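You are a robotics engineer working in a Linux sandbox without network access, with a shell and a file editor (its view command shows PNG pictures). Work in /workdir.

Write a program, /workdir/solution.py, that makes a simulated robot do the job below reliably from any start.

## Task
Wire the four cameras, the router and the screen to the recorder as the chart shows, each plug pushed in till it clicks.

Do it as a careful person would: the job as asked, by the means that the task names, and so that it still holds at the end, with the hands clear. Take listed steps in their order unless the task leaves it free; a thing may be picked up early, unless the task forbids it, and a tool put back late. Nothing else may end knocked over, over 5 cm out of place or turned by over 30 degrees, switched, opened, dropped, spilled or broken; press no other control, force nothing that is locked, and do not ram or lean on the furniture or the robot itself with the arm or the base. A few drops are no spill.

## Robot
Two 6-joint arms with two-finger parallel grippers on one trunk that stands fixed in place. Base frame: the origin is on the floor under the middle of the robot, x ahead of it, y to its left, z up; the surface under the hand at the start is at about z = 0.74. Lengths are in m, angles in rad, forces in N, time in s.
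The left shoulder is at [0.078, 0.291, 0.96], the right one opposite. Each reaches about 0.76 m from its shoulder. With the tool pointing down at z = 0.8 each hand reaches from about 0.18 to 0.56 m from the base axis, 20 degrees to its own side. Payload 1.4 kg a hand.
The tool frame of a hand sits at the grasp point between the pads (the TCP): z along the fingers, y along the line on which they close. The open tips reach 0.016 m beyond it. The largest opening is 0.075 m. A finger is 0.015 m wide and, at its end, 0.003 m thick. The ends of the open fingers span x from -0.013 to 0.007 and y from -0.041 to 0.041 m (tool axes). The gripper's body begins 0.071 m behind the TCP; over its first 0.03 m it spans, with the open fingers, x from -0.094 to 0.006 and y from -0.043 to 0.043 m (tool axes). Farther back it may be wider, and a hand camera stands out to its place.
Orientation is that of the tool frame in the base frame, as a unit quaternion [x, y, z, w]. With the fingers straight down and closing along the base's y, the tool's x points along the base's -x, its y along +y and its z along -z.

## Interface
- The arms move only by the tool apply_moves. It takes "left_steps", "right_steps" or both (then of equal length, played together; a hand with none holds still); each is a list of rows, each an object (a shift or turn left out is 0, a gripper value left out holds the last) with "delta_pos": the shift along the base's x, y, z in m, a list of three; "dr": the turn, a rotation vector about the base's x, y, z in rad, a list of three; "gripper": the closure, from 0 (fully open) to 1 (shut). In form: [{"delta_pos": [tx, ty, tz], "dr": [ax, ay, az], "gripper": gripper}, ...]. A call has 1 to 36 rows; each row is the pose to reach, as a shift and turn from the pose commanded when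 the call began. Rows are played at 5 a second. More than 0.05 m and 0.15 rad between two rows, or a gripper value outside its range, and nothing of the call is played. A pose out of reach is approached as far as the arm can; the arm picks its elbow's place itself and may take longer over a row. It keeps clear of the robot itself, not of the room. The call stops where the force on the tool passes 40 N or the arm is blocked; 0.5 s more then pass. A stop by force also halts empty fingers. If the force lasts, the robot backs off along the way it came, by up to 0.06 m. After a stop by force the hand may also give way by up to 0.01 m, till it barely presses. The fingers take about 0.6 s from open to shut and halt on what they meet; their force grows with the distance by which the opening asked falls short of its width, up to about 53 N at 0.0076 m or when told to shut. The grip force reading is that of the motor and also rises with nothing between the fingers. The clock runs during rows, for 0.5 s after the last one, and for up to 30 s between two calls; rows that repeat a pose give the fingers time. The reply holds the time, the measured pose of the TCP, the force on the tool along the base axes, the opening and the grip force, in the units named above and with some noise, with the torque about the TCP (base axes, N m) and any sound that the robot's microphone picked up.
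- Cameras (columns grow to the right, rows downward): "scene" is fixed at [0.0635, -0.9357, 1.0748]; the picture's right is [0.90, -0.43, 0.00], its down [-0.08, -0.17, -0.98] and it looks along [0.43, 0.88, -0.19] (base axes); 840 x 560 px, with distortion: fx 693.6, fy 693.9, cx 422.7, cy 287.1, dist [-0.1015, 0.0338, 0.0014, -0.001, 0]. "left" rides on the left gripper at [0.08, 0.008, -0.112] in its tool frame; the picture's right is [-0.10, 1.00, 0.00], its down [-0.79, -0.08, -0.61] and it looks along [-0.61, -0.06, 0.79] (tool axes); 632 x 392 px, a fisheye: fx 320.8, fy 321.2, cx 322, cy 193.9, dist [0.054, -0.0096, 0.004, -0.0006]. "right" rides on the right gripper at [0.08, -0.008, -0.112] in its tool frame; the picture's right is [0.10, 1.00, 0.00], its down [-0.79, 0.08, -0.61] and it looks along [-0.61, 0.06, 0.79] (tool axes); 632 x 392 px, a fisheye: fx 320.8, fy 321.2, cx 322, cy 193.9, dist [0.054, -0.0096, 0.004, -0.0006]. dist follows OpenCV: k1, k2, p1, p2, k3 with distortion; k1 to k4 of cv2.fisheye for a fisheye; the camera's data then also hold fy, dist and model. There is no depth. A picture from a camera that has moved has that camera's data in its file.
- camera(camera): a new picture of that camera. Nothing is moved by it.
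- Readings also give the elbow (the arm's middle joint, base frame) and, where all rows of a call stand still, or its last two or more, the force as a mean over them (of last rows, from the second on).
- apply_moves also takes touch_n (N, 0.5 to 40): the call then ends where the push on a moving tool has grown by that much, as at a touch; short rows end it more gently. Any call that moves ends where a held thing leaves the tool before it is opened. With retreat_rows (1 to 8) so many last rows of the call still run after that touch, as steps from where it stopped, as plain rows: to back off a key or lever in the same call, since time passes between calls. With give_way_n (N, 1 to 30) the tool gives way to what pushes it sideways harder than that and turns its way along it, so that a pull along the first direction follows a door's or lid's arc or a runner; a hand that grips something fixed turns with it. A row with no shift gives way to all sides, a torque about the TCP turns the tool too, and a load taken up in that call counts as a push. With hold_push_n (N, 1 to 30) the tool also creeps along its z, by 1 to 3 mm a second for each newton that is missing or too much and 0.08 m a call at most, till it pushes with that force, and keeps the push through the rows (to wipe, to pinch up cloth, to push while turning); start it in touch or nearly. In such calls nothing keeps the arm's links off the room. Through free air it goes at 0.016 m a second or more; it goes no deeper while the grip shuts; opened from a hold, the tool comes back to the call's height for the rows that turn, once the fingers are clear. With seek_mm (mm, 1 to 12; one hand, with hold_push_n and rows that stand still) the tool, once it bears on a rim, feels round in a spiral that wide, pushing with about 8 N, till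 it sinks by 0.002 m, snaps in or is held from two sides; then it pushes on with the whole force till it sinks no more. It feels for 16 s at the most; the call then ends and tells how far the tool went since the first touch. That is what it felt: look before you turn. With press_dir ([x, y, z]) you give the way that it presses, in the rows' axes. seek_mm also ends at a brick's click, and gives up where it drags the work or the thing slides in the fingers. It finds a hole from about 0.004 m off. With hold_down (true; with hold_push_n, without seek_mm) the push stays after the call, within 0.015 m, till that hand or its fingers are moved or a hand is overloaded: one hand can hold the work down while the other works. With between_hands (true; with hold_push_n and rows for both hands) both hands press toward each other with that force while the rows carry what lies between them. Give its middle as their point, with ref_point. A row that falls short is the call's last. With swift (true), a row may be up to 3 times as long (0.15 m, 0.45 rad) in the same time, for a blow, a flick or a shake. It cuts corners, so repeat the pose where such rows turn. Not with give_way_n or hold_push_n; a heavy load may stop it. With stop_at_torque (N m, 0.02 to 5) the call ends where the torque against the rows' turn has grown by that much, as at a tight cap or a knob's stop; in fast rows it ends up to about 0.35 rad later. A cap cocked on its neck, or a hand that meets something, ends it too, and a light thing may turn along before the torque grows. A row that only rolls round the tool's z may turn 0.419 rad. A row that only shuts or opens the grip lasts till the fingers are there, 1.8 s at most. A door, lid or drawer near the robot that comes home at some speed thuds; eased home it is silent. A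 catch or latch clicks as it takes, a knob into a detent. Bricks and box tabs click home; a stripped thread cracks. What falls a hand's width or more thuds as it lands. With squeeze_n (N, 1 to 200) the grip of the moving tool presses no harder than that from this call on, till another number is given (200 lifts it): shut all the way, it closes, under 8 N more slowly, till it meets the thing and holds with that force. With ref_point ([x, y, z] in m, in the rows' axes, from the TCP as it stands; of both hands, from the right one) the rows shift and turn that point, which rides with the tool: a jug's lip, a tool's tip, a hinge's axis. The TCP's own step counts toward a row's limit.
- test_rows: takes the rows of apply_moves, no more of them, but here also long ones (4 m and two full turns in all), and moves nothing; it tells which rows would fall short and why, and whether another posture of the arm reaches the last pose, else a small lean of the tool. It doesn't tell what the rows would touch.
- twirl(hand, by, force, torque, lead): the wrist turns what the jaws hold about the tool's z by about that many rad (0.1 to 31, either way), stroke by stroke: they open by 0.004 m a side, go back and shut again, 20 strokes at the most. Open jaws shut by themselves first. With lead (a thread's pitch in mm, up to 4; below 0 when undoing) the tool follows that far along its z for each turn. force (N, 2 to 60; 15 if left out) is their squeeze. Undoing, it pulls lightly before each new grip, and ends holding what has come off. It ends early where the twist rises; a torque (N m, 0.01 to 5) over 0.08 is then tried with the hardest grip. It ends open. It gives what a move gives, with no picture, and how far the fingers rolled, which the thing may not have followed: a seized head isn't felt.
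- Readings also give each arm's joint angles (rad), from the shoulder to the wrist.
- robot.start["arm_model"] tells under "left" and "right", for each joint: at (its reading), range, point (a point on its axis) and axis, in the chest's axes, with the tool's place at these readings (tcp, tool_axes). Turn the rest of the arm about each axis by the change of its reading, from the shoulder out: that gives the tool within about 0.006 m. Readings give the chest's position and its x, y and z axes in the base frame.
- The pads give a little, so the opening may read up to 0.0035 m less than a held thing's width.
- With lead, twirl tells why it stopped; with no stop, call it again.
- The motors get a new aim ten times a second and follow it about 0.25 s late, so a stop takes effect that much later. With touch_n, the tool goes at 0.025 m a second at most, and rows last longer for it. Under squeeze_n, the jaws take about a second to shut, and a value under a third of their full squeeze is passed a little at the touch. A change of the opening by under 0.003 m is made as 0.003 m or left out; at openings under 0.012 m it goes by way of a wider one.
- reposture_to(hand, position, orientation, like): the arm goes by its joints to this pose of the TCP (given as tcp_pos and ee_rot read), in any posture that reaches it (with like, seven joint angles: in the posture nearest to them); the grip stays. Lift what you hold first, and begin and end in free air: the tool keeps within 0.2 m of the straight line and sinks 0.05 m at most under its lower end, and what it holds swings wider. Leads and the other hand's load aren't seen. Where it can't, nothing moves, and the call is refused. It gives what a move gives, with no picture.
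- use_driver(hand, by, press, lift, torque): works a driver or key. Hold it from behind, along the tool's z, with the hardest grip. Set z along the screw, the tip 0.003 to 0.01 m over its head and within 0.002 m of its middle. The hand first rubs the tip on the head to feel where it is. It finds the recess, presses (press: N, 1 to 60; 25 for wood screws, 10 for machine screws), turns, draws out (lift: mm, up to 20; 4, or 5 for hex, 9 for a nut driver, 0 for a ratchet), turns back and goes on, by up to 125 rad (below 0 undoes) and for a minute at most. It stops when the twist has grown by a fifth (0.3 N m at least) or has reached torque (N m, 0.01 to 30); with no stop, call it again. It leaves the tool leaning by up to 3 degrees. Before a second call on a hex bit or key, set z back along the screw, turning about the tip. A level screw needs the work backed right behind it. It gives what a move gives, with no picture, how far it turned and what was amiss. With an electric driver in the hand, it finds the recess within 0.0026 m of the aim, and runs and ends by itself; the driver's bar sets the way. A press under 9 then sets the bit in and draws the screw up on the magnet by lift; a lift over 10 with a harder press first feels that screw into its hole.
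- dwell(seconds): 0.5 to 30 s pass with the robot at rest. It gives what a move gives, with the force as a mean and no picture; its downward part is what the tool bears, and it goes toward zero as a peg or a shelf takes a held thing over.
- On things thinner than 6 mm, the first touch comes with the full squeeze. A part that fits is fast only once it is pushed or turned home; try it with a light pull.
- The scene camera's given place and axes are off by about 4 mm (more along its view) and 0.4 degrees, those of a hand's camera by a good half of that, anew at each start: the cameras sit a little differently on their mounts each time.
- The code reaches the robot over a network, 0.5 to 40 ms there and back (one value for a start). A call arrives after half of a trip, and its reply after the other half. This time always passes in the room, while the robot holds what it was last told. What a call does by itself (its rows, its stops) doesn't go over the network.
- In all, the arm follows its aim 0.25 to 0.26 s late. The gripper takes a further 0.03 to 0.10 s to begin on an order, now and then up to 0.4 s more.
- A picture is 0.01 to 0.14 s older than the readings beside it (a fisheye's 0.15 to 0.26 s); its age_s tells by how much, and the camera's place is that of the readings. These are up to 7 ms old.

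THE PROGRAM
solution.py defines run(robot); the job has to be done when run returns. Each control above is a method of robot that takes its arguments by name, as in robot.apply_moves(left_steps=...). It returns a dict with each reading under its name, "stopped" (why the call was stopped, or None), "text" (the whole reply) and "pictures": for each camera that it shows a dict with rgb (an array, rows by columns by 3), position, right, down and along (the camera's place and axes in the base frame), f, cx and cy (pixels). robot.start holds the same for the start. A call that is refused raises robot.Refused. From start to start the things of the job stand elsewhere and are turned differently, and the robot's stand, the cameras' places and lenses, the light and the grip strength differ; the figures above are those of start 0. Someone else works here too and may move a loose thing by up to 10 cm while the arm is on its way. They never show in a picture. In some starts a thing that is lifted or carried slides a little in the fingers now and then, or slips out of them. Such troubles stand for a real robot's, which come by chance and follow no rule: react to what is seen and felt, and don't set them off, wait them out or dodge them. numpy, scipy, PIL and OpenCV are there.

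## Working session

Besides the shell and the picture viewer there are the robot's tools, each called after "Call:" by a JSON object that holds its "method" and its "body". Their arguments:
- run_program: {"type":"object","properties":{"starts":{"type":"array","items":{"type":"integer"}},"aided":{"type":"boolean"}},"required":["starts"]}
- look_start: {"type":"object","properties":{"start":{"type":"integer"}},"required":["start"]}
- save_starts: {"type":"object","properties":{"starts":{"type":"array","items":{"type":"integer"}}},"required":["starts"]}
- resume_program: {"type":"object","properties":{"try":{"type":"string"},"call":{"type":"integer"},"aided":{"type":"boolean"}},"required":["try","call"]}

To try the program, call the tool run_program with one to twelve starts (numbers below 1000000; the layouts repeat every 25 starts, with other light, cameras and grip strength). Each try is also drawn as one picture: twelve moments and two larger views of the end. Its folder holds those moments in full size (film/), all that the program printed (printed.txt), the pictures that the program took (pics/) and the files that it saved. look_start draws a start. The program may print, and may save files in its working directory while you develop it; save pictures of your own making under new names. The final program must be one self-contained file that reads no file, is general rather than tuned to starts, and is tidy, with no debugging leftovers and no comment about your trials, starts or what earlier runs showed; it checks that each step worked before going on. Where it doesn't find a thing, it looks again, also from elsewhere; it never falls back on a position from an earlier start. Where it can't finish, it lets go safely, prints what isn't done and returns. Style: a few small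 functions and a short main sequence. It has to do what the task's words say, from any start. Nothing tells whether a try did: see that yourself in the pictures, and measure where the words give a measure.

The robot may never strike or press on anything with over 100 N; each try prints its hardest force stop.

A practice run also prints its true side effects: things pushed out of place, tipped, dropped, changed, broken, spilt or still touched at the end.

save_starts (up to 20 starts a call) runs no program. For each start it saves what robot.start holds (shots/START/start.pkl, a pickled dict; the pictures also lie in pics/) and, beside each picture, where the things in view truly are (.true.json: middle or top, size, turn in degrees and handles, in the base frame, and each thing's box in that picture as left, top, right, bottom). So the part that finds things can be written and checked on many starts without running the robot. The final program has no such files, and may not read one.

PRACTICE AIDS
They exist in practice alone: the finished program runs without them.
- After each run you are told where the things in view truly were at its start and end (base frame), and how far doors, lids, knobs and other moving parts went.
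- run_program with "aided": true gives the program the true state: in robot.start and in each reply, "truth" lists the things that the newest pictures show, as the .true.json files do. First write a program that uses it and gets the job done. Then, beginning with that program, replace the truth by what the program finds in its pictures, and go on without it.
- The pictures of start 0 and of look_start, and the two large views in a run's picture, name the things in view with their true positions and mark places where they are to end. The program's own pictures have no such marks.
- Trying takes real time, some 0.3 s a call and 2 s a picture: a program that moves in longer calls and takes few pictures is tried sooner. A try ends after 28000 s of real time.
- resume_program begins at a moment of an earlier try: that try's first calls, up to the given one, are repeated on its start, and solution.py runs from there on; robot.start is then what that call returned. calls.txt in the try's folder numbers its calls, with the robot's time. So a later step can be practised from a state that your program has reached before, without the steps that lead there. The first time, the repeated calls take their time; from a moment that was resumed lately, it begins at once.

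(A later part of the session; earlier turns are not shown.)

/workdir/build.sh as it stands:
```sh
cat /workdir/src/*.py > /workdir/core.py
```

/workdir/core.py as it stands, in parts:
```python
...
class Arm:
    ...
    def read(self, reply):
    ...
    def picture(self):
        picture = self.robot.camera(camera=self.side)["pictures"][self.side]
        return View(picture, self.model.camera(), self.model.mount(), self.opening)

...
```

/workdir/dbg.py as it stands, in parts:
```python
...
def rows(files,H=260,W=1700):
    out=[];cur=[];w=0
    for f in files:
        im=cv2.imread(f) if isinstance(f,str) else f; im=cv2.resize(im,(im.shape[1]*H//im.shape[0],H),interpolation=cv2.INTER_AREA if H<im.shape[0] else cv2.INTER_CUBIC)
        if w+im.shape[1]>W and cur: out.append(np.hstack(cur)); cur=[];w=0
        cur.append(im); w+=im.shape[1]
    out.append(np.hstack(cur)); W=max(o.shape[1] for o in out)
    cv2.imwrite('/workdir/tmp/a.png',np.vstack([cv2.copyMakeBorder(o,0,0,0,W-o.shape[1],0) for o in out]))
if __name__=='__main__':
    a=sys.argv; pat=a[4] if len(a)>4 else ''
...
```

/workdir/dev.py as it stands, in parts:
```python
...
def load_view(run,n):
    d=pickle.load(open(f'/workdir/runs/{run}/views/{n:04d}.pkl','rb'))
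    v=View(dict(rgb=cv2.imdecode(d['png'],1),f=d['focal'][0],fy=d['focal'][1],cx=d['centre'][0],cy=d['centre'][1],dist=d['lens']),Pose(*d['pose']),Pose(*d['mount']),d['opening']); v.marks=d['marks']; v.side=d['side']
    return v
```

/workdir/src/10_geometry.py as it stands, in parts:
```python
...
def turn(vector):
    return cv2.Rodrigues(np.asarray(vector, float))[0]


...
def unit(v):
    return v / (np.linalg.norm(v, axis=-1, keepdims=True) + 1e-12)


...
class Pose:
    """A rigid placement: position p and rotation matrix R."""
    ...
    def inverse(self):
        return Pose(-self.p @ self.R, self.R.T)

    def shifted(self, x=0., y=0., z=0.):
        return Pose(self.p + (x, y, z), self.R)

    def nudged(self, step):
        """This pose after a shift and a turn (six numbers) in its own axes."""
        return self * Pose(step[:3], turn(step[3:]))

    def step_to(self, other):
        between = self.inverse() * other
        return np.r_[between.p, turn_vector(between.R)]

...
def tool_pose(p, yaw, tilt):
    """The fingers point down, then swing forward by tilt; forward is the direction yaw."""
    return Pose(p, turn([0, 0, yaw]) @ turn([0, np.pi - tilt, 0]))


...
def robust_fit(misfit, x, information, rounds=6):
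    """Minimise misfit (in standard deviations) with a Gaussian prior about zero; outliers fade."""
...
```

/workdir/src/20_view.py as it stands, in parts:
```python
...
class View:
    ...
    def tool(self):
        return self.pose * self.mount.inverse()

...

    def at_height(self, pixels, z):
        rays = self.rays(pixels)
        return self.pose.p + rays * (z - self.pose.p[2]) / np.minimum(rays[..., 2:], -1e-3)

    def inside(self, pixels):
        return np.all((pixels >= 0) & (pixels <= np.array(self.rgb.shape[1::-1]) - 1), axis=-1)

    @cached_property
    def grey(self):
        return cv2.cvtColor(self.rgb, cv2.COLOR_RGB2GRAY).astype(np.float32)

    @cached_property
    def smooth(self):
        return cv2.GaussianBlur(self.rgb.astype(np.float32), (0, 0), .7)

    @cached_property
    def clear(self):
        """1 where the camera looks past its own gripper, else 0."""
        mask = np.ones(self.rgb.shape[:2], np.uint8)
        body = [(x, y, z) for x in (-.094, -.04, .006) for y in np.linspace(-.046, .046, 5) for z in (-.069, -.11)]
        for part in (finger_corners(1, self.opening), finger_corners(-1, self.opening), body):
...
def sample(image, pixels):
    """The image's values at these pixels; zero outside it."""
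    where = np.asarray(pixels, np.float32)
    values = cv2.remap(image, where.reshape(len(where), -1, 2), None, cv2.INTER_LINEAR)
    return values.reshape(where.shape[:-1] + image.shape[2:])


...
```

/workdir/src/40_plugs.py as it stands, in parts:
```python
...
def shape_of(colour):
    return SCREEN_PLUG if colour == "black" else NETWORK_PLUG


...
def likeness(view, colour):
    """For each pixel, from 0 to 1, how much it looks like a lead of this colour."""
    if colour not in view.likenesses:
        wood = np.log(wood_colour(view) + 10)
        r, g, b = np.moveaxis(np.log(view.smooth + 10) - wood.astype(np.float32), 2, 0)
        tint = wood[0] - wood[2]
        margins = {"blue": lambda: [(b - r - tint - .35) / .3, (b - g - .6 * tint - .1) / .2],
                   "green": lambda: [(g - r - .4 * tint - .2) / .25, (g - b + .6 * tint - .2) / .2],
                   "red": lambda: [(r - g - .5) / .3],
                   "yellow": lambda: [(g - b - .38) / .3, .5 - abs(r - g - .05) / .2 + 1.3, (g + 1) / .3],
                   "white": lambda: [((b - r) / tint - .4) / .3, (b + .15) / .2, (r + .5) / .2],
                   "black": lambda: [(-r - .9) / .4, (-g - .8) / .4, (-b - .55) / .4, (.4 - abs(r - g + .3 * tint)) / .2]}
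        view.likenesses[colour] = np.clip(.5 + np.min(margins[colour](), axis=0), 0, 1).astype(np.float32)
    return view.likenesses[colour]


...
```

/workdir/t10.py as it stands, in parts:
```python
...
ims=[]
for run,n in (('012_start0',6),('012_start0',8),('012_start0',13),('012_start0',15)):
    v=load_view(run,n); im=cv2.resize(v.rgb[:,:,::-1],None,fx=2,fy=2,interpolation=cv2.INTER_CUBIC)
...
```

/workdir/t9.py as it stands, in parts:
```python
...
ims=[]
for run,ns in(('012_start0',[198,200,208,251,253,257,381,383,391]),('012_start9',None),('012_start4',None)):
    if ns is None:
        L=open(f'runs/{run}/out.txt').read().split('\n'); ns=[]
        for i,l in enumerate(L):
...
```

View /workdir/tmp/a.png

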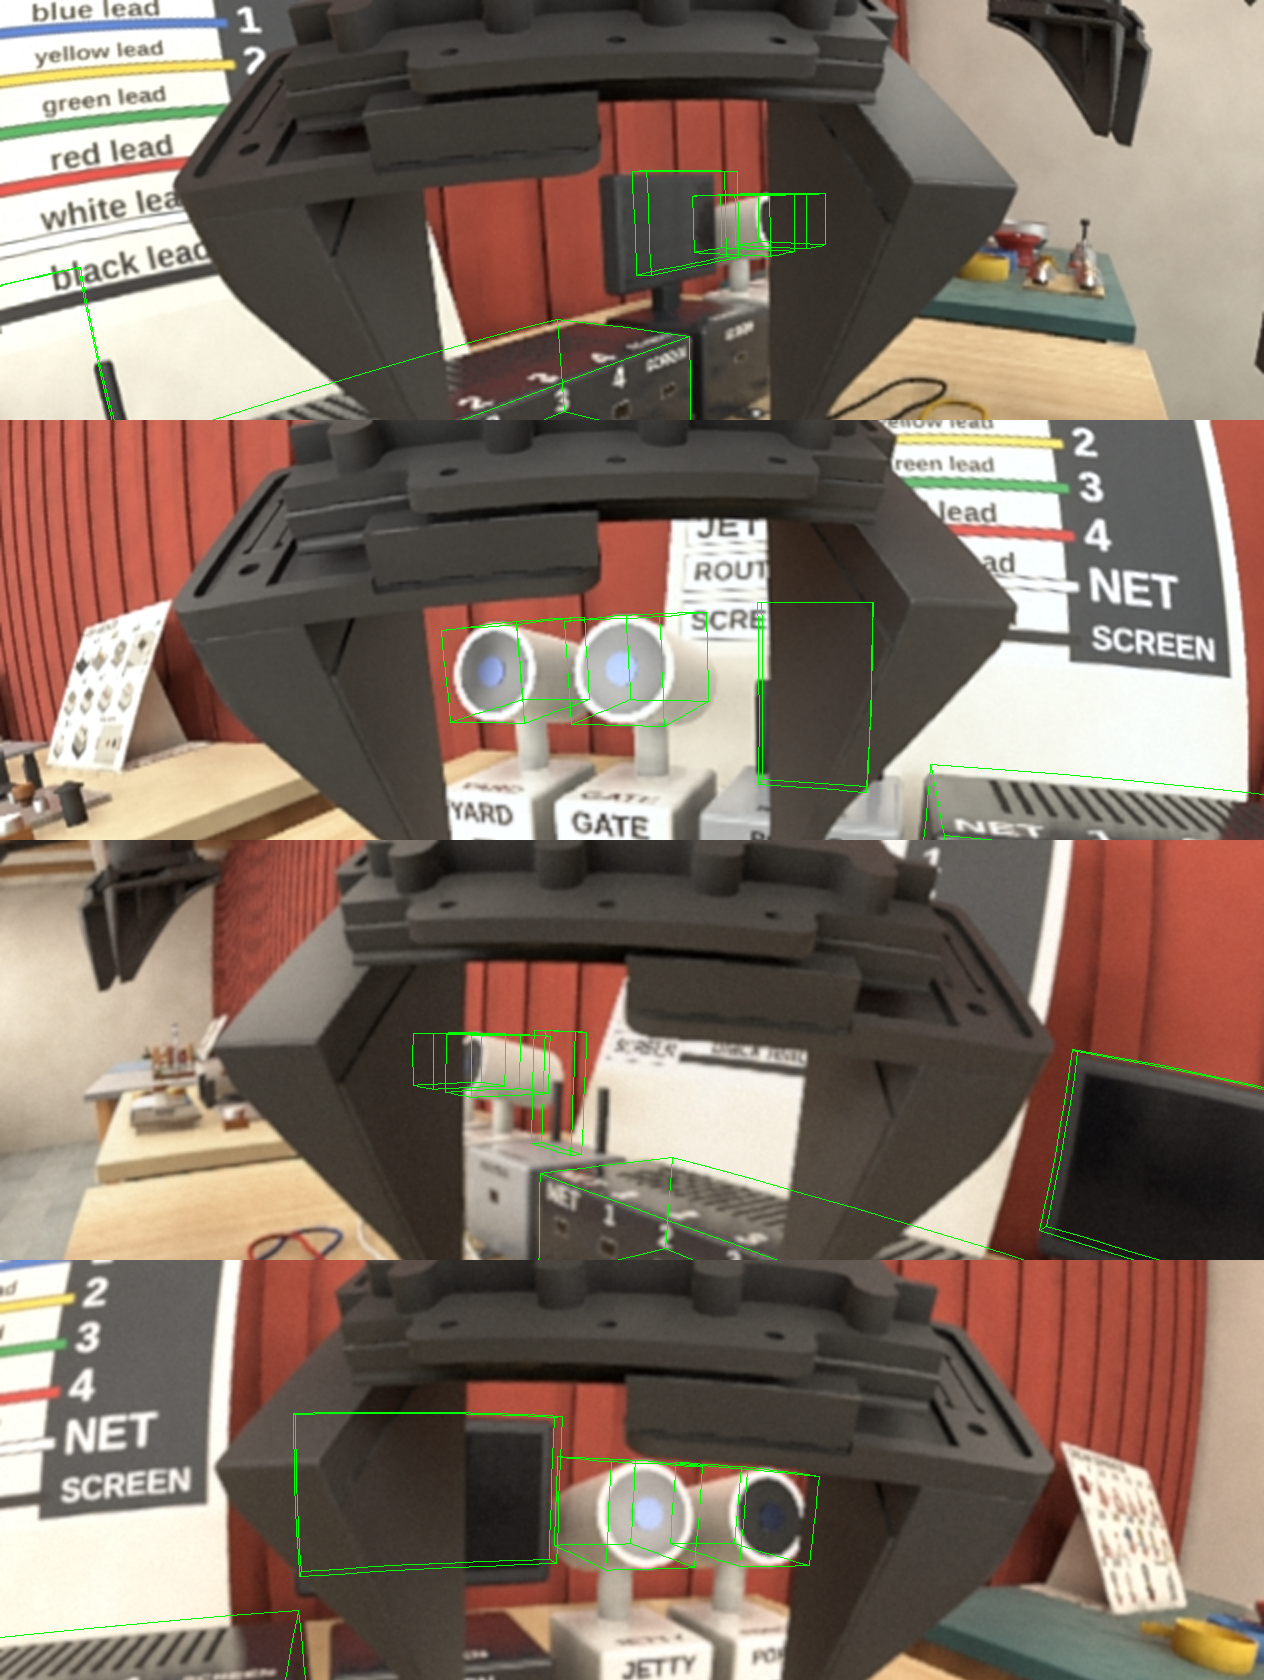

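```bash
cd /workdir && cat > src/45_held.py <<'E'
# ---------------------------------------------------------------- a plug between the fingers

def edges_from_behind(shape):
    """The edges of a held plug that its own hand's camera sees: for each, points and their normals."""
    x, y, z = shape.half
    across, up = np.linspace(-y + .0025, y - .0025, 14), np.linspace(-z + .002, z - .002, 10)
    aside = across[abs(across) > .0015]
    rim = np.array([(0, np.sin(a), np.cos(a)) for a in np.linspace(-1.6, 1.6, 14)])
    edges = dict(top=([(-x + .0014, a, z - .0001) for a in across], (0, 0, 1)),
                 bottom=([(-x + .0014, a, -z + .0001) for a in aside], (0, 0, -1)),
                 left=([(-x + .002, y, a) for a in up], (0, 1, 0)),
                 right=([(-x + .002, -y, a) for a in up], (0, -1, 0)),
                 boot=(rim * shape.boot[1] - (x, 0, 0), rim),
                 front=([(x - .0014, a, z - .0001) for a in across], (0, 0, 1)))
    return {name: (np.array(points), np.broadcast_to(normals, np.shape(points))) for name, (points, normals) in edges.items()}


def edge_steps(view, pose, edge, shifts):
    """The step in colour across an edge at each of its points, for each shift of it in the picture."""
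    at = view.pixels(pose(edge[0]))
    out = unit(view.pixels(pose(edge[0] + 1e-4 * edge[1])) - at)
    return sample(view.shades, at + out + shifts[:, None]) - sample(view.shades, at - out + shifts[:, None])


def edge_strength(view, pose, edge, shifts):
    """From 0 to 1, how plainly the picture shows one even edge there, for each shift."""
    step = np.linalg.norm(np.median(edge_steps(view, pose, edge, shifts), axis=1), axis=1)
    return step / (step + .2)


def find_rear(view, colour, plug):
    """Shift a held plug across the picture till its rear face fits; also tell how well it does."""
    shape = shape_of(colour)
    edges = edges_from_behind(shape)
    rear = plug((-shape.half[0], 0, 0))
    moves = np.array(list(product([0], np.arange(-.004, .0041, .0004), np.arange(-.012, .0121, .0003)))) @ plug.R.T
    shifts = view.pixels(rear + moves) - view.pixels(rear)
    score = np.mean([edge_strength(view, plug, edges[name], shifts) for name in edges if name != "front"], axis=0)
    face = [(-shape.half[0], a * (shape.half[1] - .002), b) for a in (-1, 1) for b in np.linspace(-.0045, .0045, 5)]
    score = .8 * score + .2 * sample(likeness(view, colour), view.pixels(plug(face)) + shifts[:, None]).mean(axis=1)
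    return plug.shifted(*moves[score.argmax()]), score.max()


def find_pitch(view, colour, plug, spread):
    """Tip a held plug about its rear face till its front edge fits; also tell how well it does."""
    shape = shape_of(colour)
    rear = Pose((-shape.half[0], 0, 0))
    eye = (plug * rear).inverse()(view.pose.p) - (0, 0, shape.half[2])
    pitches = np.arange(-.6, np.arctan2(eye[2], -eye[0]) - .06, .008)
    poses = [plug * rear * Pose(R=turn([0, pitch, 0])) * rear.inverse() for pitch in pitches]
    front = edges_from_behind(shape)["front"]
    score = np.array([edge_strength(view, pose, front, np.zeros((1, 2)))[0] for pose in poses])
    best = (score - .08 * np.log1p((pitches / spread) ** 2)).argmax()
    return poses[best], score[best]


def refine_held(view, colour, plug, expected):
    """Fit all edges of a held plug finely; the fingers leave it little freedom but to slide and tip."""
    offsets = np.arange(-2, 2.1, .25)
    found = []
    for points, normals in edges_from_behind(shape_of(colour)).values():
        at = view.pixels(plug(points))
        out = unit(view.pixels(plug(points + 1e-4 * normals)) - at)
        line = sample(view.smooth, at[:, None] + np.arange(-2.5, 2.6, .25)[:, None] * out[:, None])
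        best = np.linalg.norm(line[:, 4:] - line[:, :-4], axis=2).argmax(axis=1)
        good = (best > 0) & (best < len(offsets) - 1)
        found.append(np.c_[points, at + offsets[best][:, None] * out, out][good])
    points, pixels, out = np.split(np.vstack(found), (3, 5), axis=1)
    step, _ = robust_fit(lambda s: ((view.pixels(expected.nudged(s)(points)) - pixels) * out).sum(axis=1) / .5,
                         expected.step_to(plug), np.diag(np.array([.0005, .003, .01, .01, .3, .003]) ** -2.))
    return expected.nudged(step)


def see_held(view, colour, expected):
    """The pose of a held plug, or None where the picture doesn't show it plainly."""
    plug, rear = find_rear(view, colour, expected)
    plug, front = find_pitch(view, colour, plug, .08)
    see_held.scores = rear, front
    return refine_held(view, colour, plug, expected)


E
python3 - <<'E'
s=open('/workdir/src/20_view.py').read()
s=s.replace('''    @cached_property
    def clear(self):''','''    @cached_property
    def shades(self):
        return np.log(self.smooth + 10)

    @cached_property
    def clear(self):''')
open('/workdir/src/20_view.py','w').write(s)
s=open('/workdir/src/40_plugs.py').read()
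s=s.replace("np.log(view.smooth + 10) - wood","view.shades - wood")
open('/workdir/src/40_plugs.py','w').write(s)
E
sh build.sh; cat > t11.py <<'E'
from dev import *
import glob,dbg,re
def heldim(v,col,P,txt):
    c=v.pixels(v.tool([0,0,.012])); o=np.round(c-(36,42)).astype(int); im=v.rgb[o[1]:o[1]+84,o[0]:o[0]+72,::-1]
    if col=='black': im=(255*(im/255.)**.6).astype(np.uint8)
    im=cv2.resize(im,None,fx=2.6,fy=2.6,interpolation=cv2.INTER_CUBIC)
    for pts,_ in edges_from_behind(shape_of(col)).values():
        for p in (v.pixels(P(pts[::2]))-o+.5)*2.6-.5: cv2.circle(im,tuple(np.round(p).astype(int)),1,(255,0,255),-1)
    im=im[::-1,::-1].copy()
    for k,t in enumerate(txt): cv2.putText(im,t,(3,14+15*k),0,.45,(0,255,0),1)
    return im
if __name__=='__main__':
  ims=[]
  for run in ('012_start0','012_start9','012_start4'):
    L=open(f'runs/{run}/out.txt').read().split('\n')
    for i,l in enumerate(L):
        if ' shut ' in l and 'measure' in L[i+1] and 'measure' in L[i+2]:
            p,a=[np.array(x.split(),float) for x in re.findall(r'\[([^\]]*)\]',l)[1:]]
            grip=tool_pose(p/1000,0,.75-np.radians(a[1])); s=''
            for k,n in enumerate([int(x[1:5]) for x in L[i+1:i+5] if 'measure' in x]):
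                col=glob.glob(f'runs/{run}/dbg/{n:04d}_held_*')[0].split('_')[-1][:-4]
                v=load_view(run,n); E=v.tool*grip.inverse(); P=see_held(v,col,E); d=E.step_to(P); nose=E.inverse()(P((.027,0,0)))*1000
                s+=f' | {nose} p{np.degrees(d[4]):5.1f} %.2f %.2f'%see_held.scores
                if k in(0,2): ims.append(heldim(v,col,P,[f'{run[-1]} {n} p{np.degrees(d[4]):.1f}','%.2f %.2f'%see_held.scores]))
            print(run[-1],n,col[:3],s)
  dbg.rows(ims,218)
E
time python3 t11.py
```

```text
0 50 whi  | [27.5 -0.1  2.7] p -2.2 0.41 0.45 | [25.2 -0.4 13.9] p-19.2 0.40 0.85 | [21.   4.  19.3] p-36.1 0.38 0.75 | [26.6 -0.3 10.5] p-13.1 0.41 0.86
0 204 bla  | [27.2  0.6  0.2] p  1.5 0.66 0.83 | [27.5  0.4  7.4] p-10.0 0.65 0.84 | [28.2  0.5  2.3] p -2.9 0.69 0.81 | [28.3  0.5  1.1] p -1.3 0.67 0.75
0 257 bla  | [27.5  0.2  0.2] p  0.5 0.62 0.84 | [27.1  0.3  7.3] p-10.4 0.63 0.83 | [28.7  0.2  1.8] p -3.0 0.61 0.59 | [23.9  0.3 19.9] p-28.8 0.62 0.86
0 285 yel  | [27.8  0.3 -0.1] p -0.2 0.76 0.76 | [27.2  0.2  0.2] p -0.3 0.76 0.79 | [27.5  0.2 -0.2] p  0.1 0.76 0.73 | [27.3  0.2  0.3] p -0.5 0.74 0.87
0 343 red  | [27.5  0.5  1.3] p  0.2 0.77 0.84 | [26.9  0.6  2. ] p -0.6 0.74 0.76 | [27.1  0.6  2.5] p -0.5 0.74 0.80 | [27.   0.6  2.6] p -0.4 0.75 0.79
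0 387 red  | [27.5  0.2 -1.9] p  7.3 0.74 0.84 | [27.3  0.3 -1.8] p  7.1 0.70 0.79 | [24.5  0.4 18.6] p-21.0 0.68 0.81 | [25.5  0.3 16.9] p-18.7 0.71 0.80
0 486 yel  | [25.7  0.1 -2.7] p -4.2 0.73 0.81 | [24.7  0.3  6.4] p-16.7 0.72 0.90 | [ 25.4   0.4 -10.6] p  7.0 0.73 0.90 | [25.6  0.2 -2.8] p -3.9 0.73 0.89
9 50 whi  | [27.9  0.   1.3] p -2.5 0.79 0.65 | [27. -0.  6.] p -8.8 0.77 0.89 | [27.3 -0.1  3.6] p -5.6 0.78 0.87 | [28.  -0.2  2. ] p -3.5 0.74 0.90
9 125 whi  | [28.5 -0.4  4.8] p -2.3 0.81 0.82 | [26.6 -0.4 12. ] p-12.1 0.75 0.87 | [26.9 -0.1 10.9] p-10.9 0.77 0.89 | [28.  -0.3  7.5] p -6.2 0.75 0.89
9 185 whi  | [27.6 -0.3  1.6] p -2.0 0.82 0.62 | [26.3 -0.2  7.6] p-10.0 0.77 0.88 | [27.4 -0.3  2.6] p -3.4 0.77 0.90 | [27.6 -0.3  1.6] p -2.1 0.77 0.91
9 237 whi  | [27.7 -0.2  2.6] p -3.1 0.82 0.55 | [25.8 -0.2 11.1] p-14.6 0.78 0.89 | [27.8 -0.2  2.1] p -2.2 0.73 0.89 | [27.5 -0.2  2.4] p -2.7 0.76 0.90
9 327 whi  | [27.8  0.1  1.4] p -3.5 0.77 0.69 | [26.7  0.3  1.4] p -2.8 0.77 0.83 | [26.9  0.3  1.4] p -2.7 0.77 0.84 | [27.   0.2  1.2] p -2.5 0.78 0.89
9 385 bla  | [28.5  0.9  0.3] p -1.9 0.60 0.84 | [26.5  0.8  8. ] p-12.7 0.56 0.80 | [26.  -1.4 20.1] p-15.7 0.60 0.84 | [26.1  1.1 16.8] p-10.1 0.58 0.85
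9 419 bla  | [27.8  0.4 -1.7] p  6.8 0.62 0.78 | [26.6  2.   5.3] p  5.7 0.60 0.71 | [27.2  1.9  6. ] p  5.9 0.64 0.72 | [26.5  0.5 16.9] p-20.1 0.55 0.81
9 448 bla  | [27.4  1.1 10.9] p  0.8 0.56 0.81 | [27.1  0.5  4.4] p -6.3 0.61 0.82 | [27.7  0.5 -1.7] p  2.1 0.59 0.74 | [27.8  0.5 -1.3] p  1.7 0.62 0.61
9 492 bla  | [23.4 -0.4 26.5] p-33.1 0.58 0.79 | [28.7  1.3  3.6] p  0.9 0.57 0.83 | [27.  -0.3 16.9] p-14.9 0.56 0.86 | [26.7  1.5 17.8] p-19.1 0.52 0.85
9 1056 blu  | [27.5  0.2  0. ] p  1.6 0.77 0.82 | [27.9  0.2  0.5] p  0.5 0.78 0.81 | [28.1  0.2 -0. ] p  1.1 0.76 0.68 | [28.1  0.2 -0.1] p  1.2 0.76 0.71
9 1090 blu  | [27.8  0.1 -1.1] p  2.2 0.76 0.81 | [27.6  0.2 -0.6] p  1.3 0.72 0.81 | [27.5  0.2 -0.7] p  1.3 0.75 0.85 | [27.6  0.2 -0.6] p  1.1 0.75 0.84
9 1137 gre  | [27.5  0.6  1.7] p -2.0 0.73 0.75 | [27.4  0.5  2.3] p -3.0 0.77 0.83 | [27.5  0.5  1.2] p -1.3 0.78 0.85 | [27.2  0.5  3.2] p -4.0 0.77 0.85
9 1170 gre  | [27.7  0.7  0.1] p  0.7 0.72 0.74 | [26.8  0.5  0.7] p  0.0 0.73 0.83 | [27.3  0.6  0.8] p -0.3 0.72 0.76 | [27.4  0.6  1.6] p -1.3 0.72 0.79
4 48 whi  | [27.3 -0.8  1.1] p  2.6 0.79 0.58 | [27.  -0.7  6.9] p -5.7 0.71 0.81 | [27.6 -0.7  1.7] p  1.3 0.74 0.90 | [27.4 -0.8  1.5] p  2.0 0.70 0.90
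4 367 bla  | [28.4  0.6  0.7] p -1.5 0.63 0.84 | [27.8  0.2  0.8] p -1.3 0.59 0.62 | [27.5  0.7  5.8] p -8.3 0.62 0.86 | [23.5  0.7 21.6] p-31.5 0.62 0.85
4 408 bla  | [27.9  0.6  1.6] p -1.7 0.73 0.84 | [ 26.4   0.6 -11.4] p 14.2 0.58 0.70 | [28.2  0.5  2. ] p -2.3 0.56 0.54 | [26.8  0.1  4.6] p -5.5 0.59 0.85
4 443 yel  | [26.9  0.5  0.2] p  1.5 0.79 0.74 | [25.9  0.4  1.9] p -1.0 0.76 0.86 | [26.9  0.5  0.1] p  1.6 0.78 0.81
real	0m17.703s
user	0m9.378s
sys	0m0.971s
```

View /workdir/tmp/a.png

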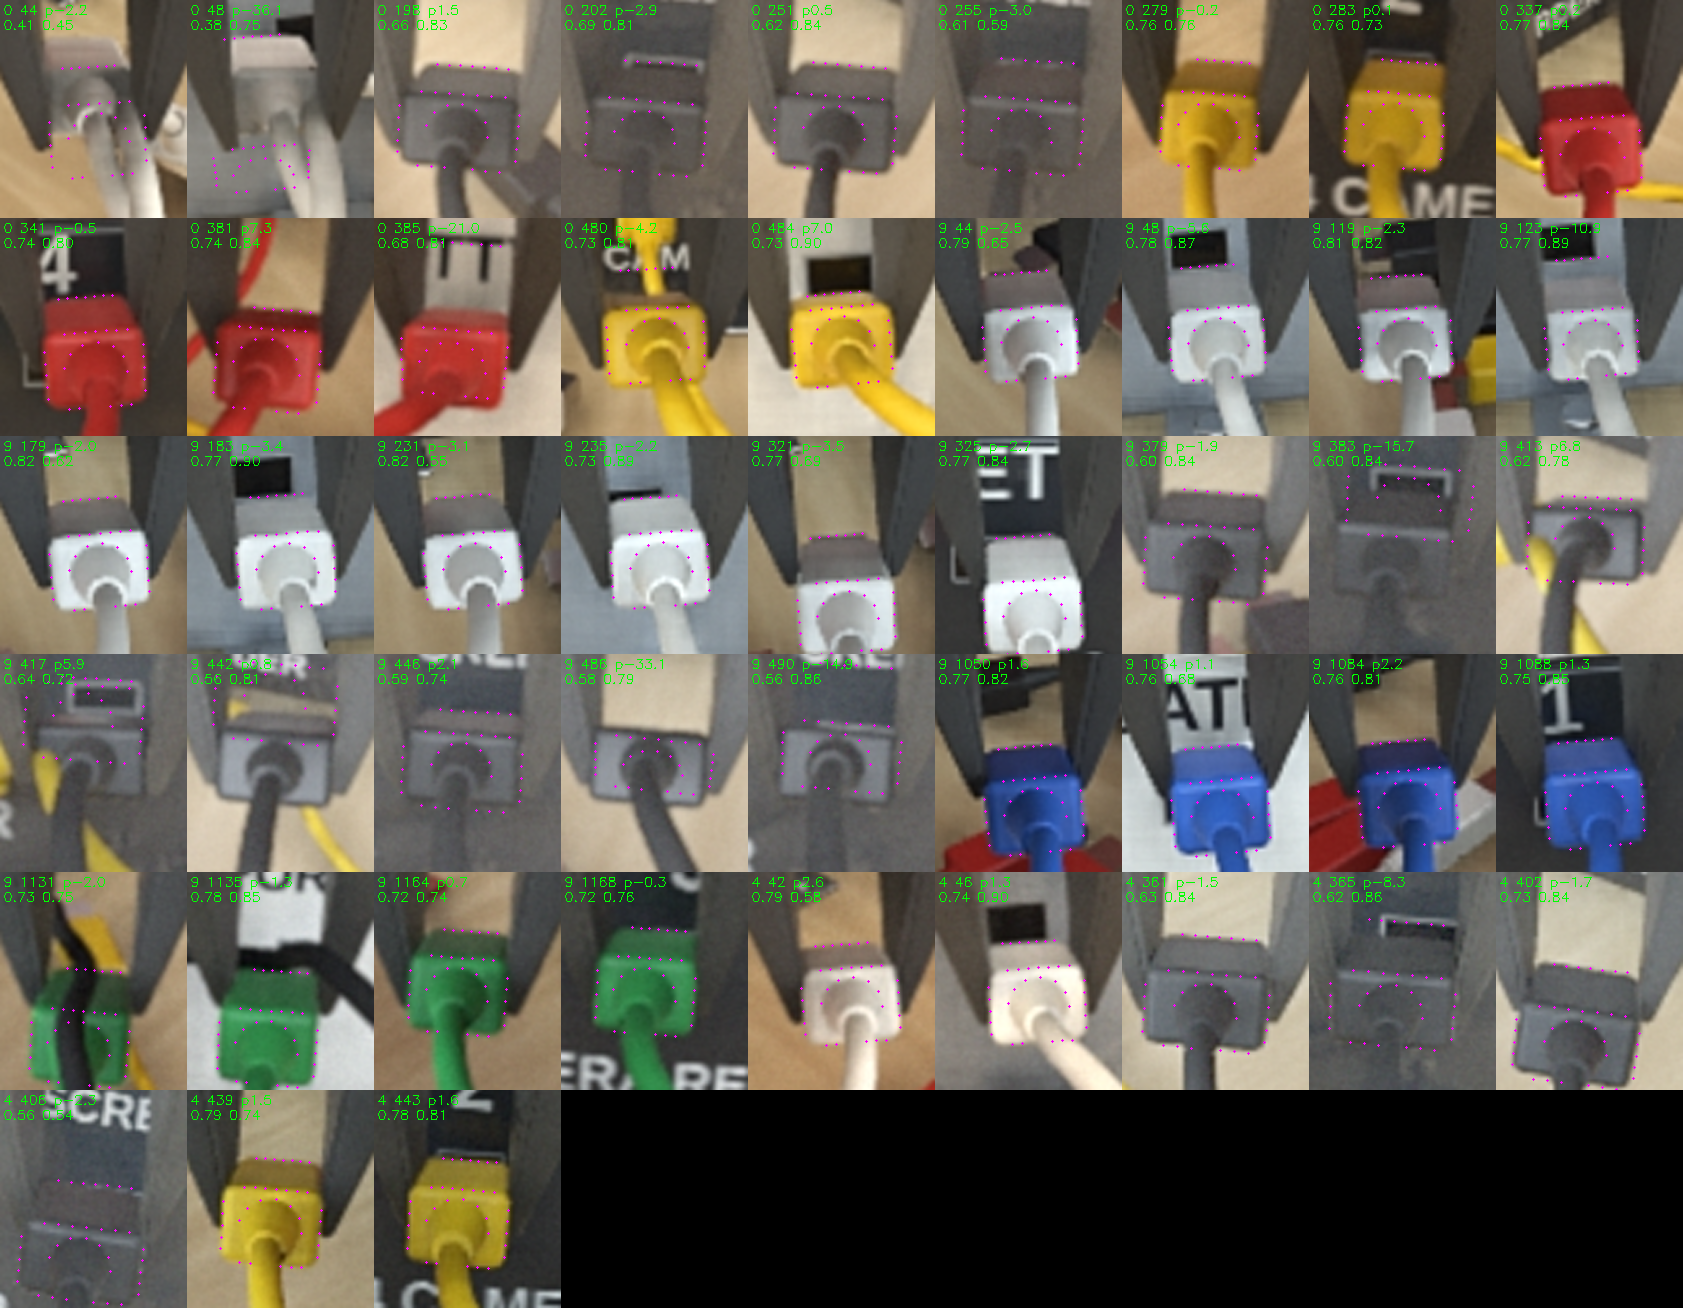

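```bash
cd /workdir && ls && cat build.sh && wc -l src/* && cat src/10_geometry.py src/20_view.py
```

```text
__pycache__
ba.py
base.py
build.sh
cam.py
core.py
dbg.py
dev.py
exp.py
hooks.py
kin.py
kin2.py
kinfit.py
marks.py
mont.py
pics
plot.py
rd.py
runs
shots
solution.py
src
start0
t1.py
t10.py
t11.py
t2.py
t3.py
t4.py
t5.py
t6.py
t7.py
t8.py
t9.py
tmp
tracer.py
cat /workdir/src/*.py > /workdir/core.py
  108 src/10_geometry.py
  168 src/20_view.py
  137 src/30_model.py
  166 src/40_plugs.py
   81 src/45_held.py
  190 src/50_arm.py
  192 src/60_pick.py
   76 src/70_insert.py
   35 src/80_main.py
 1153 total
"""Wire four cameras, a router and a screen to a recorder.

Everything is planned in the bench frame: its origin lies on the table under the middle of the
recorder's front, x points into the devices, y to the left and z up.  Each arm learns where it
truly is in that frame from the labels and sockets that its hand camera sees.
"""
from dataclasses import dataclass
from functools import cached_property, lru_cache
from itertools import combinations, product

import cv2
import numpy as np
from scipy.spatial.transform import Rotation

# The chart: the colour of each lead, its socket on the recorder and the device that it serves.
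CHART = {"white": ("NET", "ROUTER"), "black": ("SCREEN", "MONITOR"), "blue": ("1", "GATE"),
         "red": ("4", "JETTY"), "yellow": ("2", "YARD"), "green": ("3", "PORCH")}

# The row of devices: y of each socket, all at one height in the plane x = 0.
SOCKET_Y = {"YARD": .3650, "GATE": .2899, "ROUTER": .2019, "NET": .1150, "1": .0690, "2": .0230,
            "3": -.0229, "4": -.0689, "SCREEN": -.1149, "MONITOR": -.2077, "JETTY": -.3094, "PORCH": -.3842}
SOCKET_Z = .045
WIDE_OPEN = .075


# ---------------------------------------------------------------- geometry

def turn(vector):
    return cv2.Rodrigues(np.asarray(vector, float))[0]


def turn_vector(matrix):
    return Rotation.from_matrix(matrix).as_rotvec()


def unit(v):
    return v / (np.linalg.norm(v, axis=-1, keepdims=True) + 1e-12)


def wrap(angle):
    return (angle + np.pi) % (2 * np.pi) - np.pi


class Pose:
    """A rigid placement: position p and rotation matrix R."""

    def __init__(self, p=(0, 0, 0), R=np.eye(3)):
        self.p, self.R = np.array(p, float), R

    def __mul__(self, other):
        return Pose(self.p + self.R @ other.p, self.R @ other.R)

    def __call__(self, points):
        return np.asarray(points) @ self.R.T + self.p

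    def inverse(self):
        return Pose(-self.p @ self.R, self.R.T)

    def shifted(self, x=0., y=0., z=0.):
        return Pose(self.p + (x, y, z), self.R)

    def nudged(self, step):
        """This pose after a shift and a turn (six numbers) in its own axes."""
        return self * Pose(step[:3], turn(step[3:]))

    def step_to(self, other):
        between = self.inverse() * other
        return np.r_[between.p, turn_vector(between.R)]

    @property
    def heading(self):
        return np.arctan2(self.R[1, 0], self.R[0, 0])


def level(p, yaw=0.):
    return Pose(p, turn([0, 0, yaw]))


def tool_pose(p, yaw, tilt):
    """The fingers point down, then swing forward by tilt; forward is the direction yaw."""
    return Pose(p, turn([0, 0, yaw]) @ turn([0, np.pi - tilt, 0]))


def tool_yaw(tool):
    return np.arctan2(-tool.R[0, 1], tool.R[1, 1])


def slopes(function, x, h=1e-5):
    """The value of a vector function and its Jacobian."""
    value = function(x)
    return value, np.stack([(function(x + h * e) - value) / h for e in np.eye(len(x))], axis=1)


def robust_fit(misfit, x, information, rounds=6):
    """Minimise misfit (in standard deviations) with a Gaussian prior about zero; outliers fade."""
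    for k in range(rounds):
        e, J = slopes(misfit, x)
        scale = max(2., 1.5 * np.median(abs(e))) if k < rounds - 2 else 2.
        w = 1 / (1 + (e / scale) ** 2)
        known = J.T @ (J * w[:, None]) + information
        x = x - np.linalg.solve(known, J.T @ (w * e) + information @ x)
    return x, np.linalg.inv(known)


def peak_offset(a, b, c):
    return (a - c) / (2 * (a - 2 * b + c) - 1e-9)


# ---------------------------------------------------------------- pictures

def finger_corners(side, opening):
    """Corners of a hull round one finger (side is 1 or -1), in the tool frame."""
    hull = np.array([(.006, 0, .016), (.006, .003, .016), (-.003, 0, .016), (-.003, .003, .016),
                     (.003, 0, -.071), (.003, .026, -.056), (.003, .026, -.068), (-.07, 0, -.071)])
    return (hull + (0, opening / 2, 0)) * (1, side, 1)


class View:
    """A picture of a hand camera with its lens and its place in the bench frame."""

    def __init__(self, picture, pose, mount, opening):
        self.rgb = picture["rgb"]
        self.focal = np.array([picture["f"], picture["fy"]])
        self.centre = np.array([picture["cx"], picture["cy"]])
        self.lens = np.array(picture["dist"], float)
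        self.pose, self.mount, self.opening = pose, mount, opening
        self.marks, self.likenesses = 0, {}

    @property
    def tool(self):
        return self.pose * self.mount.inverse()

    def pixels(self, points, pose=None):
        pose = pose or self.pose
        v = (np.asarray(points) - pose.p) @ pose.R
        r = np.hypot(v[..., 0], v[..., 1]) + 1e-12
        a = np.arctan2(r, v[..., 2])
        bent = a * np.polyval(np.r_[self.lens[::-1], 1], a * a)
        return v[..., :2] * (bent / r)[..., None] * self.focal + self.centre

    def rays(self, pixels):
        v = (np.asarray(pixels) - self.centre) / self.focal
        a = bent = np.linalg.norm(v, axis=-1, keepdims=True) + 1e-12
        for _ in range(4):
            a = bent / np.polyval(np.r_[self.lens[::-1], 1], a * a)
        return np.concatenate([v / bent * np.sin(a), np.cos(a)], axis=-1) @ self.pose.R.T

    def at_height(self, pixels, z):
        rays = self.rays(pixels)
        return self.pose.p + rays * (z - self.pose.p[2]) / np.minimum(rays[..., 2:], -1e-3)

    def inside(self, pixels):
        return np.all((pixels >= 0) & (pixels <= np.array(self.rgb.shape[1::-1]) - 1), axis=-1)

    @cached_property
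    def grey(self):
        return cv2.cvtColor(self.rgb, cv2.COLOR_RGB2GRAY).astype(np.float32)

    @cached_property
    def smooth(self):
        return cv2.GaussianBlur(self.rgb.astype(np.float32), (0, 0), .7)

    @cached_property
    def shades(self):
        return np.log(self.smooth + 10)

    @cached_property
    def clear(self):
        """1 where the camera looks past its own gripper, else 0."""
        mask = np.ones(self.rgb.shape[:2], np.uint8)
        body = [(x, y, z) for x in (-.094, -.04, .006) for y in np.linspace(-.046, .046, 5) for z in (-.069, -.11)]
        for part in (finger_corners(1, self.opening), finger_corners(-1, self.opening), body):
            cv2.fillConvexPoly(mask, cv2.convexHull(self.pixels(part, self.mount).round().astype(np.int32)), 0)
        return cv2.erode(mask, np.ones((7, 7), np.uint8)).astype(np.float32)


def sample(image, pixels):
    """The image's values at these pixels; zero outside it."""
    where = np.asarray(pixels, np.float32)
    values = cv2.remap(image, where.reshape(len(where), -1, 2), None, cv2.INTER_LINEAR)
    return values.reshape(where.shape[:-1] + image.shape[2:])


# ---------------------------------------------------------------- the fronts of the devices

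# Print on the fronts: text, y and z of its middle, width and height (mm); light ink 1, dark ink -1.
PRINT = [("YARD", 365.6, 65.05, 40, 10.6, -1), ("GATE", 290.1, 65.1, 40, 10.6, -1),
         ("ROUTER", 201.8, 65, 40, 7, -1), ("NET", 114.8, 65.2, 33, 11.6, 1), ("1", 68.9, 65.1, 8.5, 11.6, 1),
         ("2", 23.5, 65.15, 8.5, 11.6, 1), ("3", -22.6, 64.75, 8.7, 11.6, 1), ("4", -69.1, 64.75, 9.3, 11.6, 1),
         ("SCREEN", -114.4, 65.1, 40, 7, 1), ("SCREEN", -207.35, 65, 40, 7, 1),
         ("JETTY", -309.15, 65, 40, 9, -1), ("PORCH", -384, 65.05, 40, 8, -1), ("4", 43.3, 15.9, 7, 8.7, 1),
         ("CAMERA", 9, 16.2, 54.5, 8.7, 1), ("RECORDER", -57.9, 16.1, 71, 8.7, 1)]
# The typeface: blank before, width of and blank after each letter, in thousandths of its size.
LETTERS = dict(A=(25, 672, 25), C=(41, 651, 30), D=(67, 613, 42), E=(67, 561, 39), G=(41, 681, 56),
               H=(67, 588, 67), J=(15, 475, 66), M=(67, 699, 67), N=(67, 588, 67), O=(41, 695, 42),
               P=(67, 566, 34), R=(67, 635, 20), S=(29, 599, 39), T=(11, 589, 11), U=(60, 601, 61),
               Y=(17, 633, 17))
DOTS = 8  # dots per millimetre in the drawings of the marks


def draw_letter(letter):
    sheet = np.zeros((160, 160), np.uint8)
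    cv2.putText(sheet, letter, (20, 110), cv2.FONT_HERSHEY_SIMPLEX, 3.4, 255, 15)
    if letter == "1":
        cv2.line(sheet, (38, 110), (76, 110), 255, 13)
    x, y, w, h = cv2.boundingRect(sheet)
    return sheet[y:y + h, x:x + w] / 255


def draw_word(text, width, height):
    ends = np.cumsum([LETTERS.get(letter, (40, 476, 40)) for letter in text]).reshape(-1, 3)[:, :2]
    ends = ((ends - ends.min()) / np.ptp(ends) * width * DOTS).round().astype(int)
    sheet = np.zeros((int(height * DOTS), ends.max()))
    for letter, (a, b) in zip(text, ends):
        sheet[:, a:b] = cv2.resize(draw_letter(letter), (b - a, len(sheet)), interpolation=cv2.INTER_AREA)
    return sheet


def draw_socket(name):
    width, height = (15.2, 5.8) if name in CHART["black"] else (13, 9.3)
    rim, hole = (-.3, -1) if name in ("YARD", "GATE", "ROUTER", "JETTY", "PORCH") else (.8, -.3)
    return np.pad(np.full((int(height * DOTS), int(width * DOTS)), float(hole)), 7, constant_values=rim)


def with_margin(sheet):
    spare = [int(np.ceil(n / DOTS / 2 + 2)) * 2 * DOTS - n for n in sheet.shape]
    return np.pad(sheet, [(n // 2, n - n // 2) for n in spare]).astype(np.float32)


@lru_cache(None)
def front_marks():
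    """Every label and socket, as its place in the bench frame and a drawing of it."""
    words = [((.0003, y / 1000, z / 1000), ink * draw_word(text, w, h)) for text, y, z, w, h, ink in PRINT]
    sockets = [((0, y, SOCKET_Z), draw_socket(name)) for name, y in SOCKET_Y.items()]
    return [(np.array(place), with_margin(sheet)) for place, sheet in words + sockets]


def match_mark(view, place, drawing, reach, grain):
    """Where on the front plane the view shows this mark, within reach (mm across and up), or None."""
    half = np.array(drawing.shape) / DOTS / 2000
    probe = view.pixels(place + [(0, 0, 0), (0, .001, 0), (0, 0, .001)])
    blur = np.linalg.norm(np.linalg.inv((probe[1:] - probe[0]).T), axis=1)
    if reach[0] < 20:
        area = [(0, a * half[1], b * half[0]) for a in np.linspace(-1, 1, 7) for b in (-1, 1)]
        if blur.max() > 2.6 or sample(view.clear, view.pixels(place + area)).min() < .5:
            return None
    blur = np.minimum(blur, 2) * DOTS * .9
    wanted = cv2.GaussianBlur(drawing, (0, 0), sigmaX=blur[0], sigmaY=blur[1], borderType=cv2.BORDER_REPLICATE)
    wanted = cv2.resize(wanted, None, fx=1 / DOTS / grain, fy=1 / DOTS / grain, interpolation=cv2.INTER_AREA)
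    spare = (np.array(reach) / grain).astype(int)
    y, z = np.meshgrid(*[((n - 1) / 2 - np.arange(n)) * grain / 1000 for n in wanted.shape[::-1] + 2 * spare])
    seen = sample(view.grey, view.pixels(place + np.dstack([0 * y, y, z])))
    score = cv2.matchTemplate(seen, wanted, cv2.TM_CCOEFF_NORMED)
    _, best, _, (i, j) = cv2.minMaxLoc(score)
    if best < .65 or not (0 < i < 2 * spare[0] and 0 < j < 2 * spare[1]):
        return None
    at = np.array([i + peak_offset(*score[j, i - 1:i + 2]), j + peak_offset(*score[j - 1:j + 2, i])])
    return place + np.r_[0, (spare - at) * grain / 1000]


def match_marks(view, reach, grain):
    """Marks that the view shows and that agree with one another: their places and their pixels."""
    pairs = [(place, match_mark(view, place, drawing, reach, grain)) for place, drawing in front_marks()]
    pairs = np.array([pair for pair in pairs if pair[1] is not None]).reshape(-1, 2, 3)
    if reach[0] > 5:
        a, b = (pairs[..., 1] + 1j * pairs[..., 2]).T
        agreed = np.zeros(len(a), bool)
        for i, j in combinations(range(len(a)), 2):
            stretch = (b[i] - b[j]) / (a[i] - a[j])
            near = abs(b[i] + stretch * (a - a[i]) - b) < .005
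            if abs(stretch - 1) < .2 and near.sum() > agreed.sum():
                agreed = near
        pairs = pairs[agreed]
    return pairs[:, 0], view.pixels(pairs[:, 1])
```

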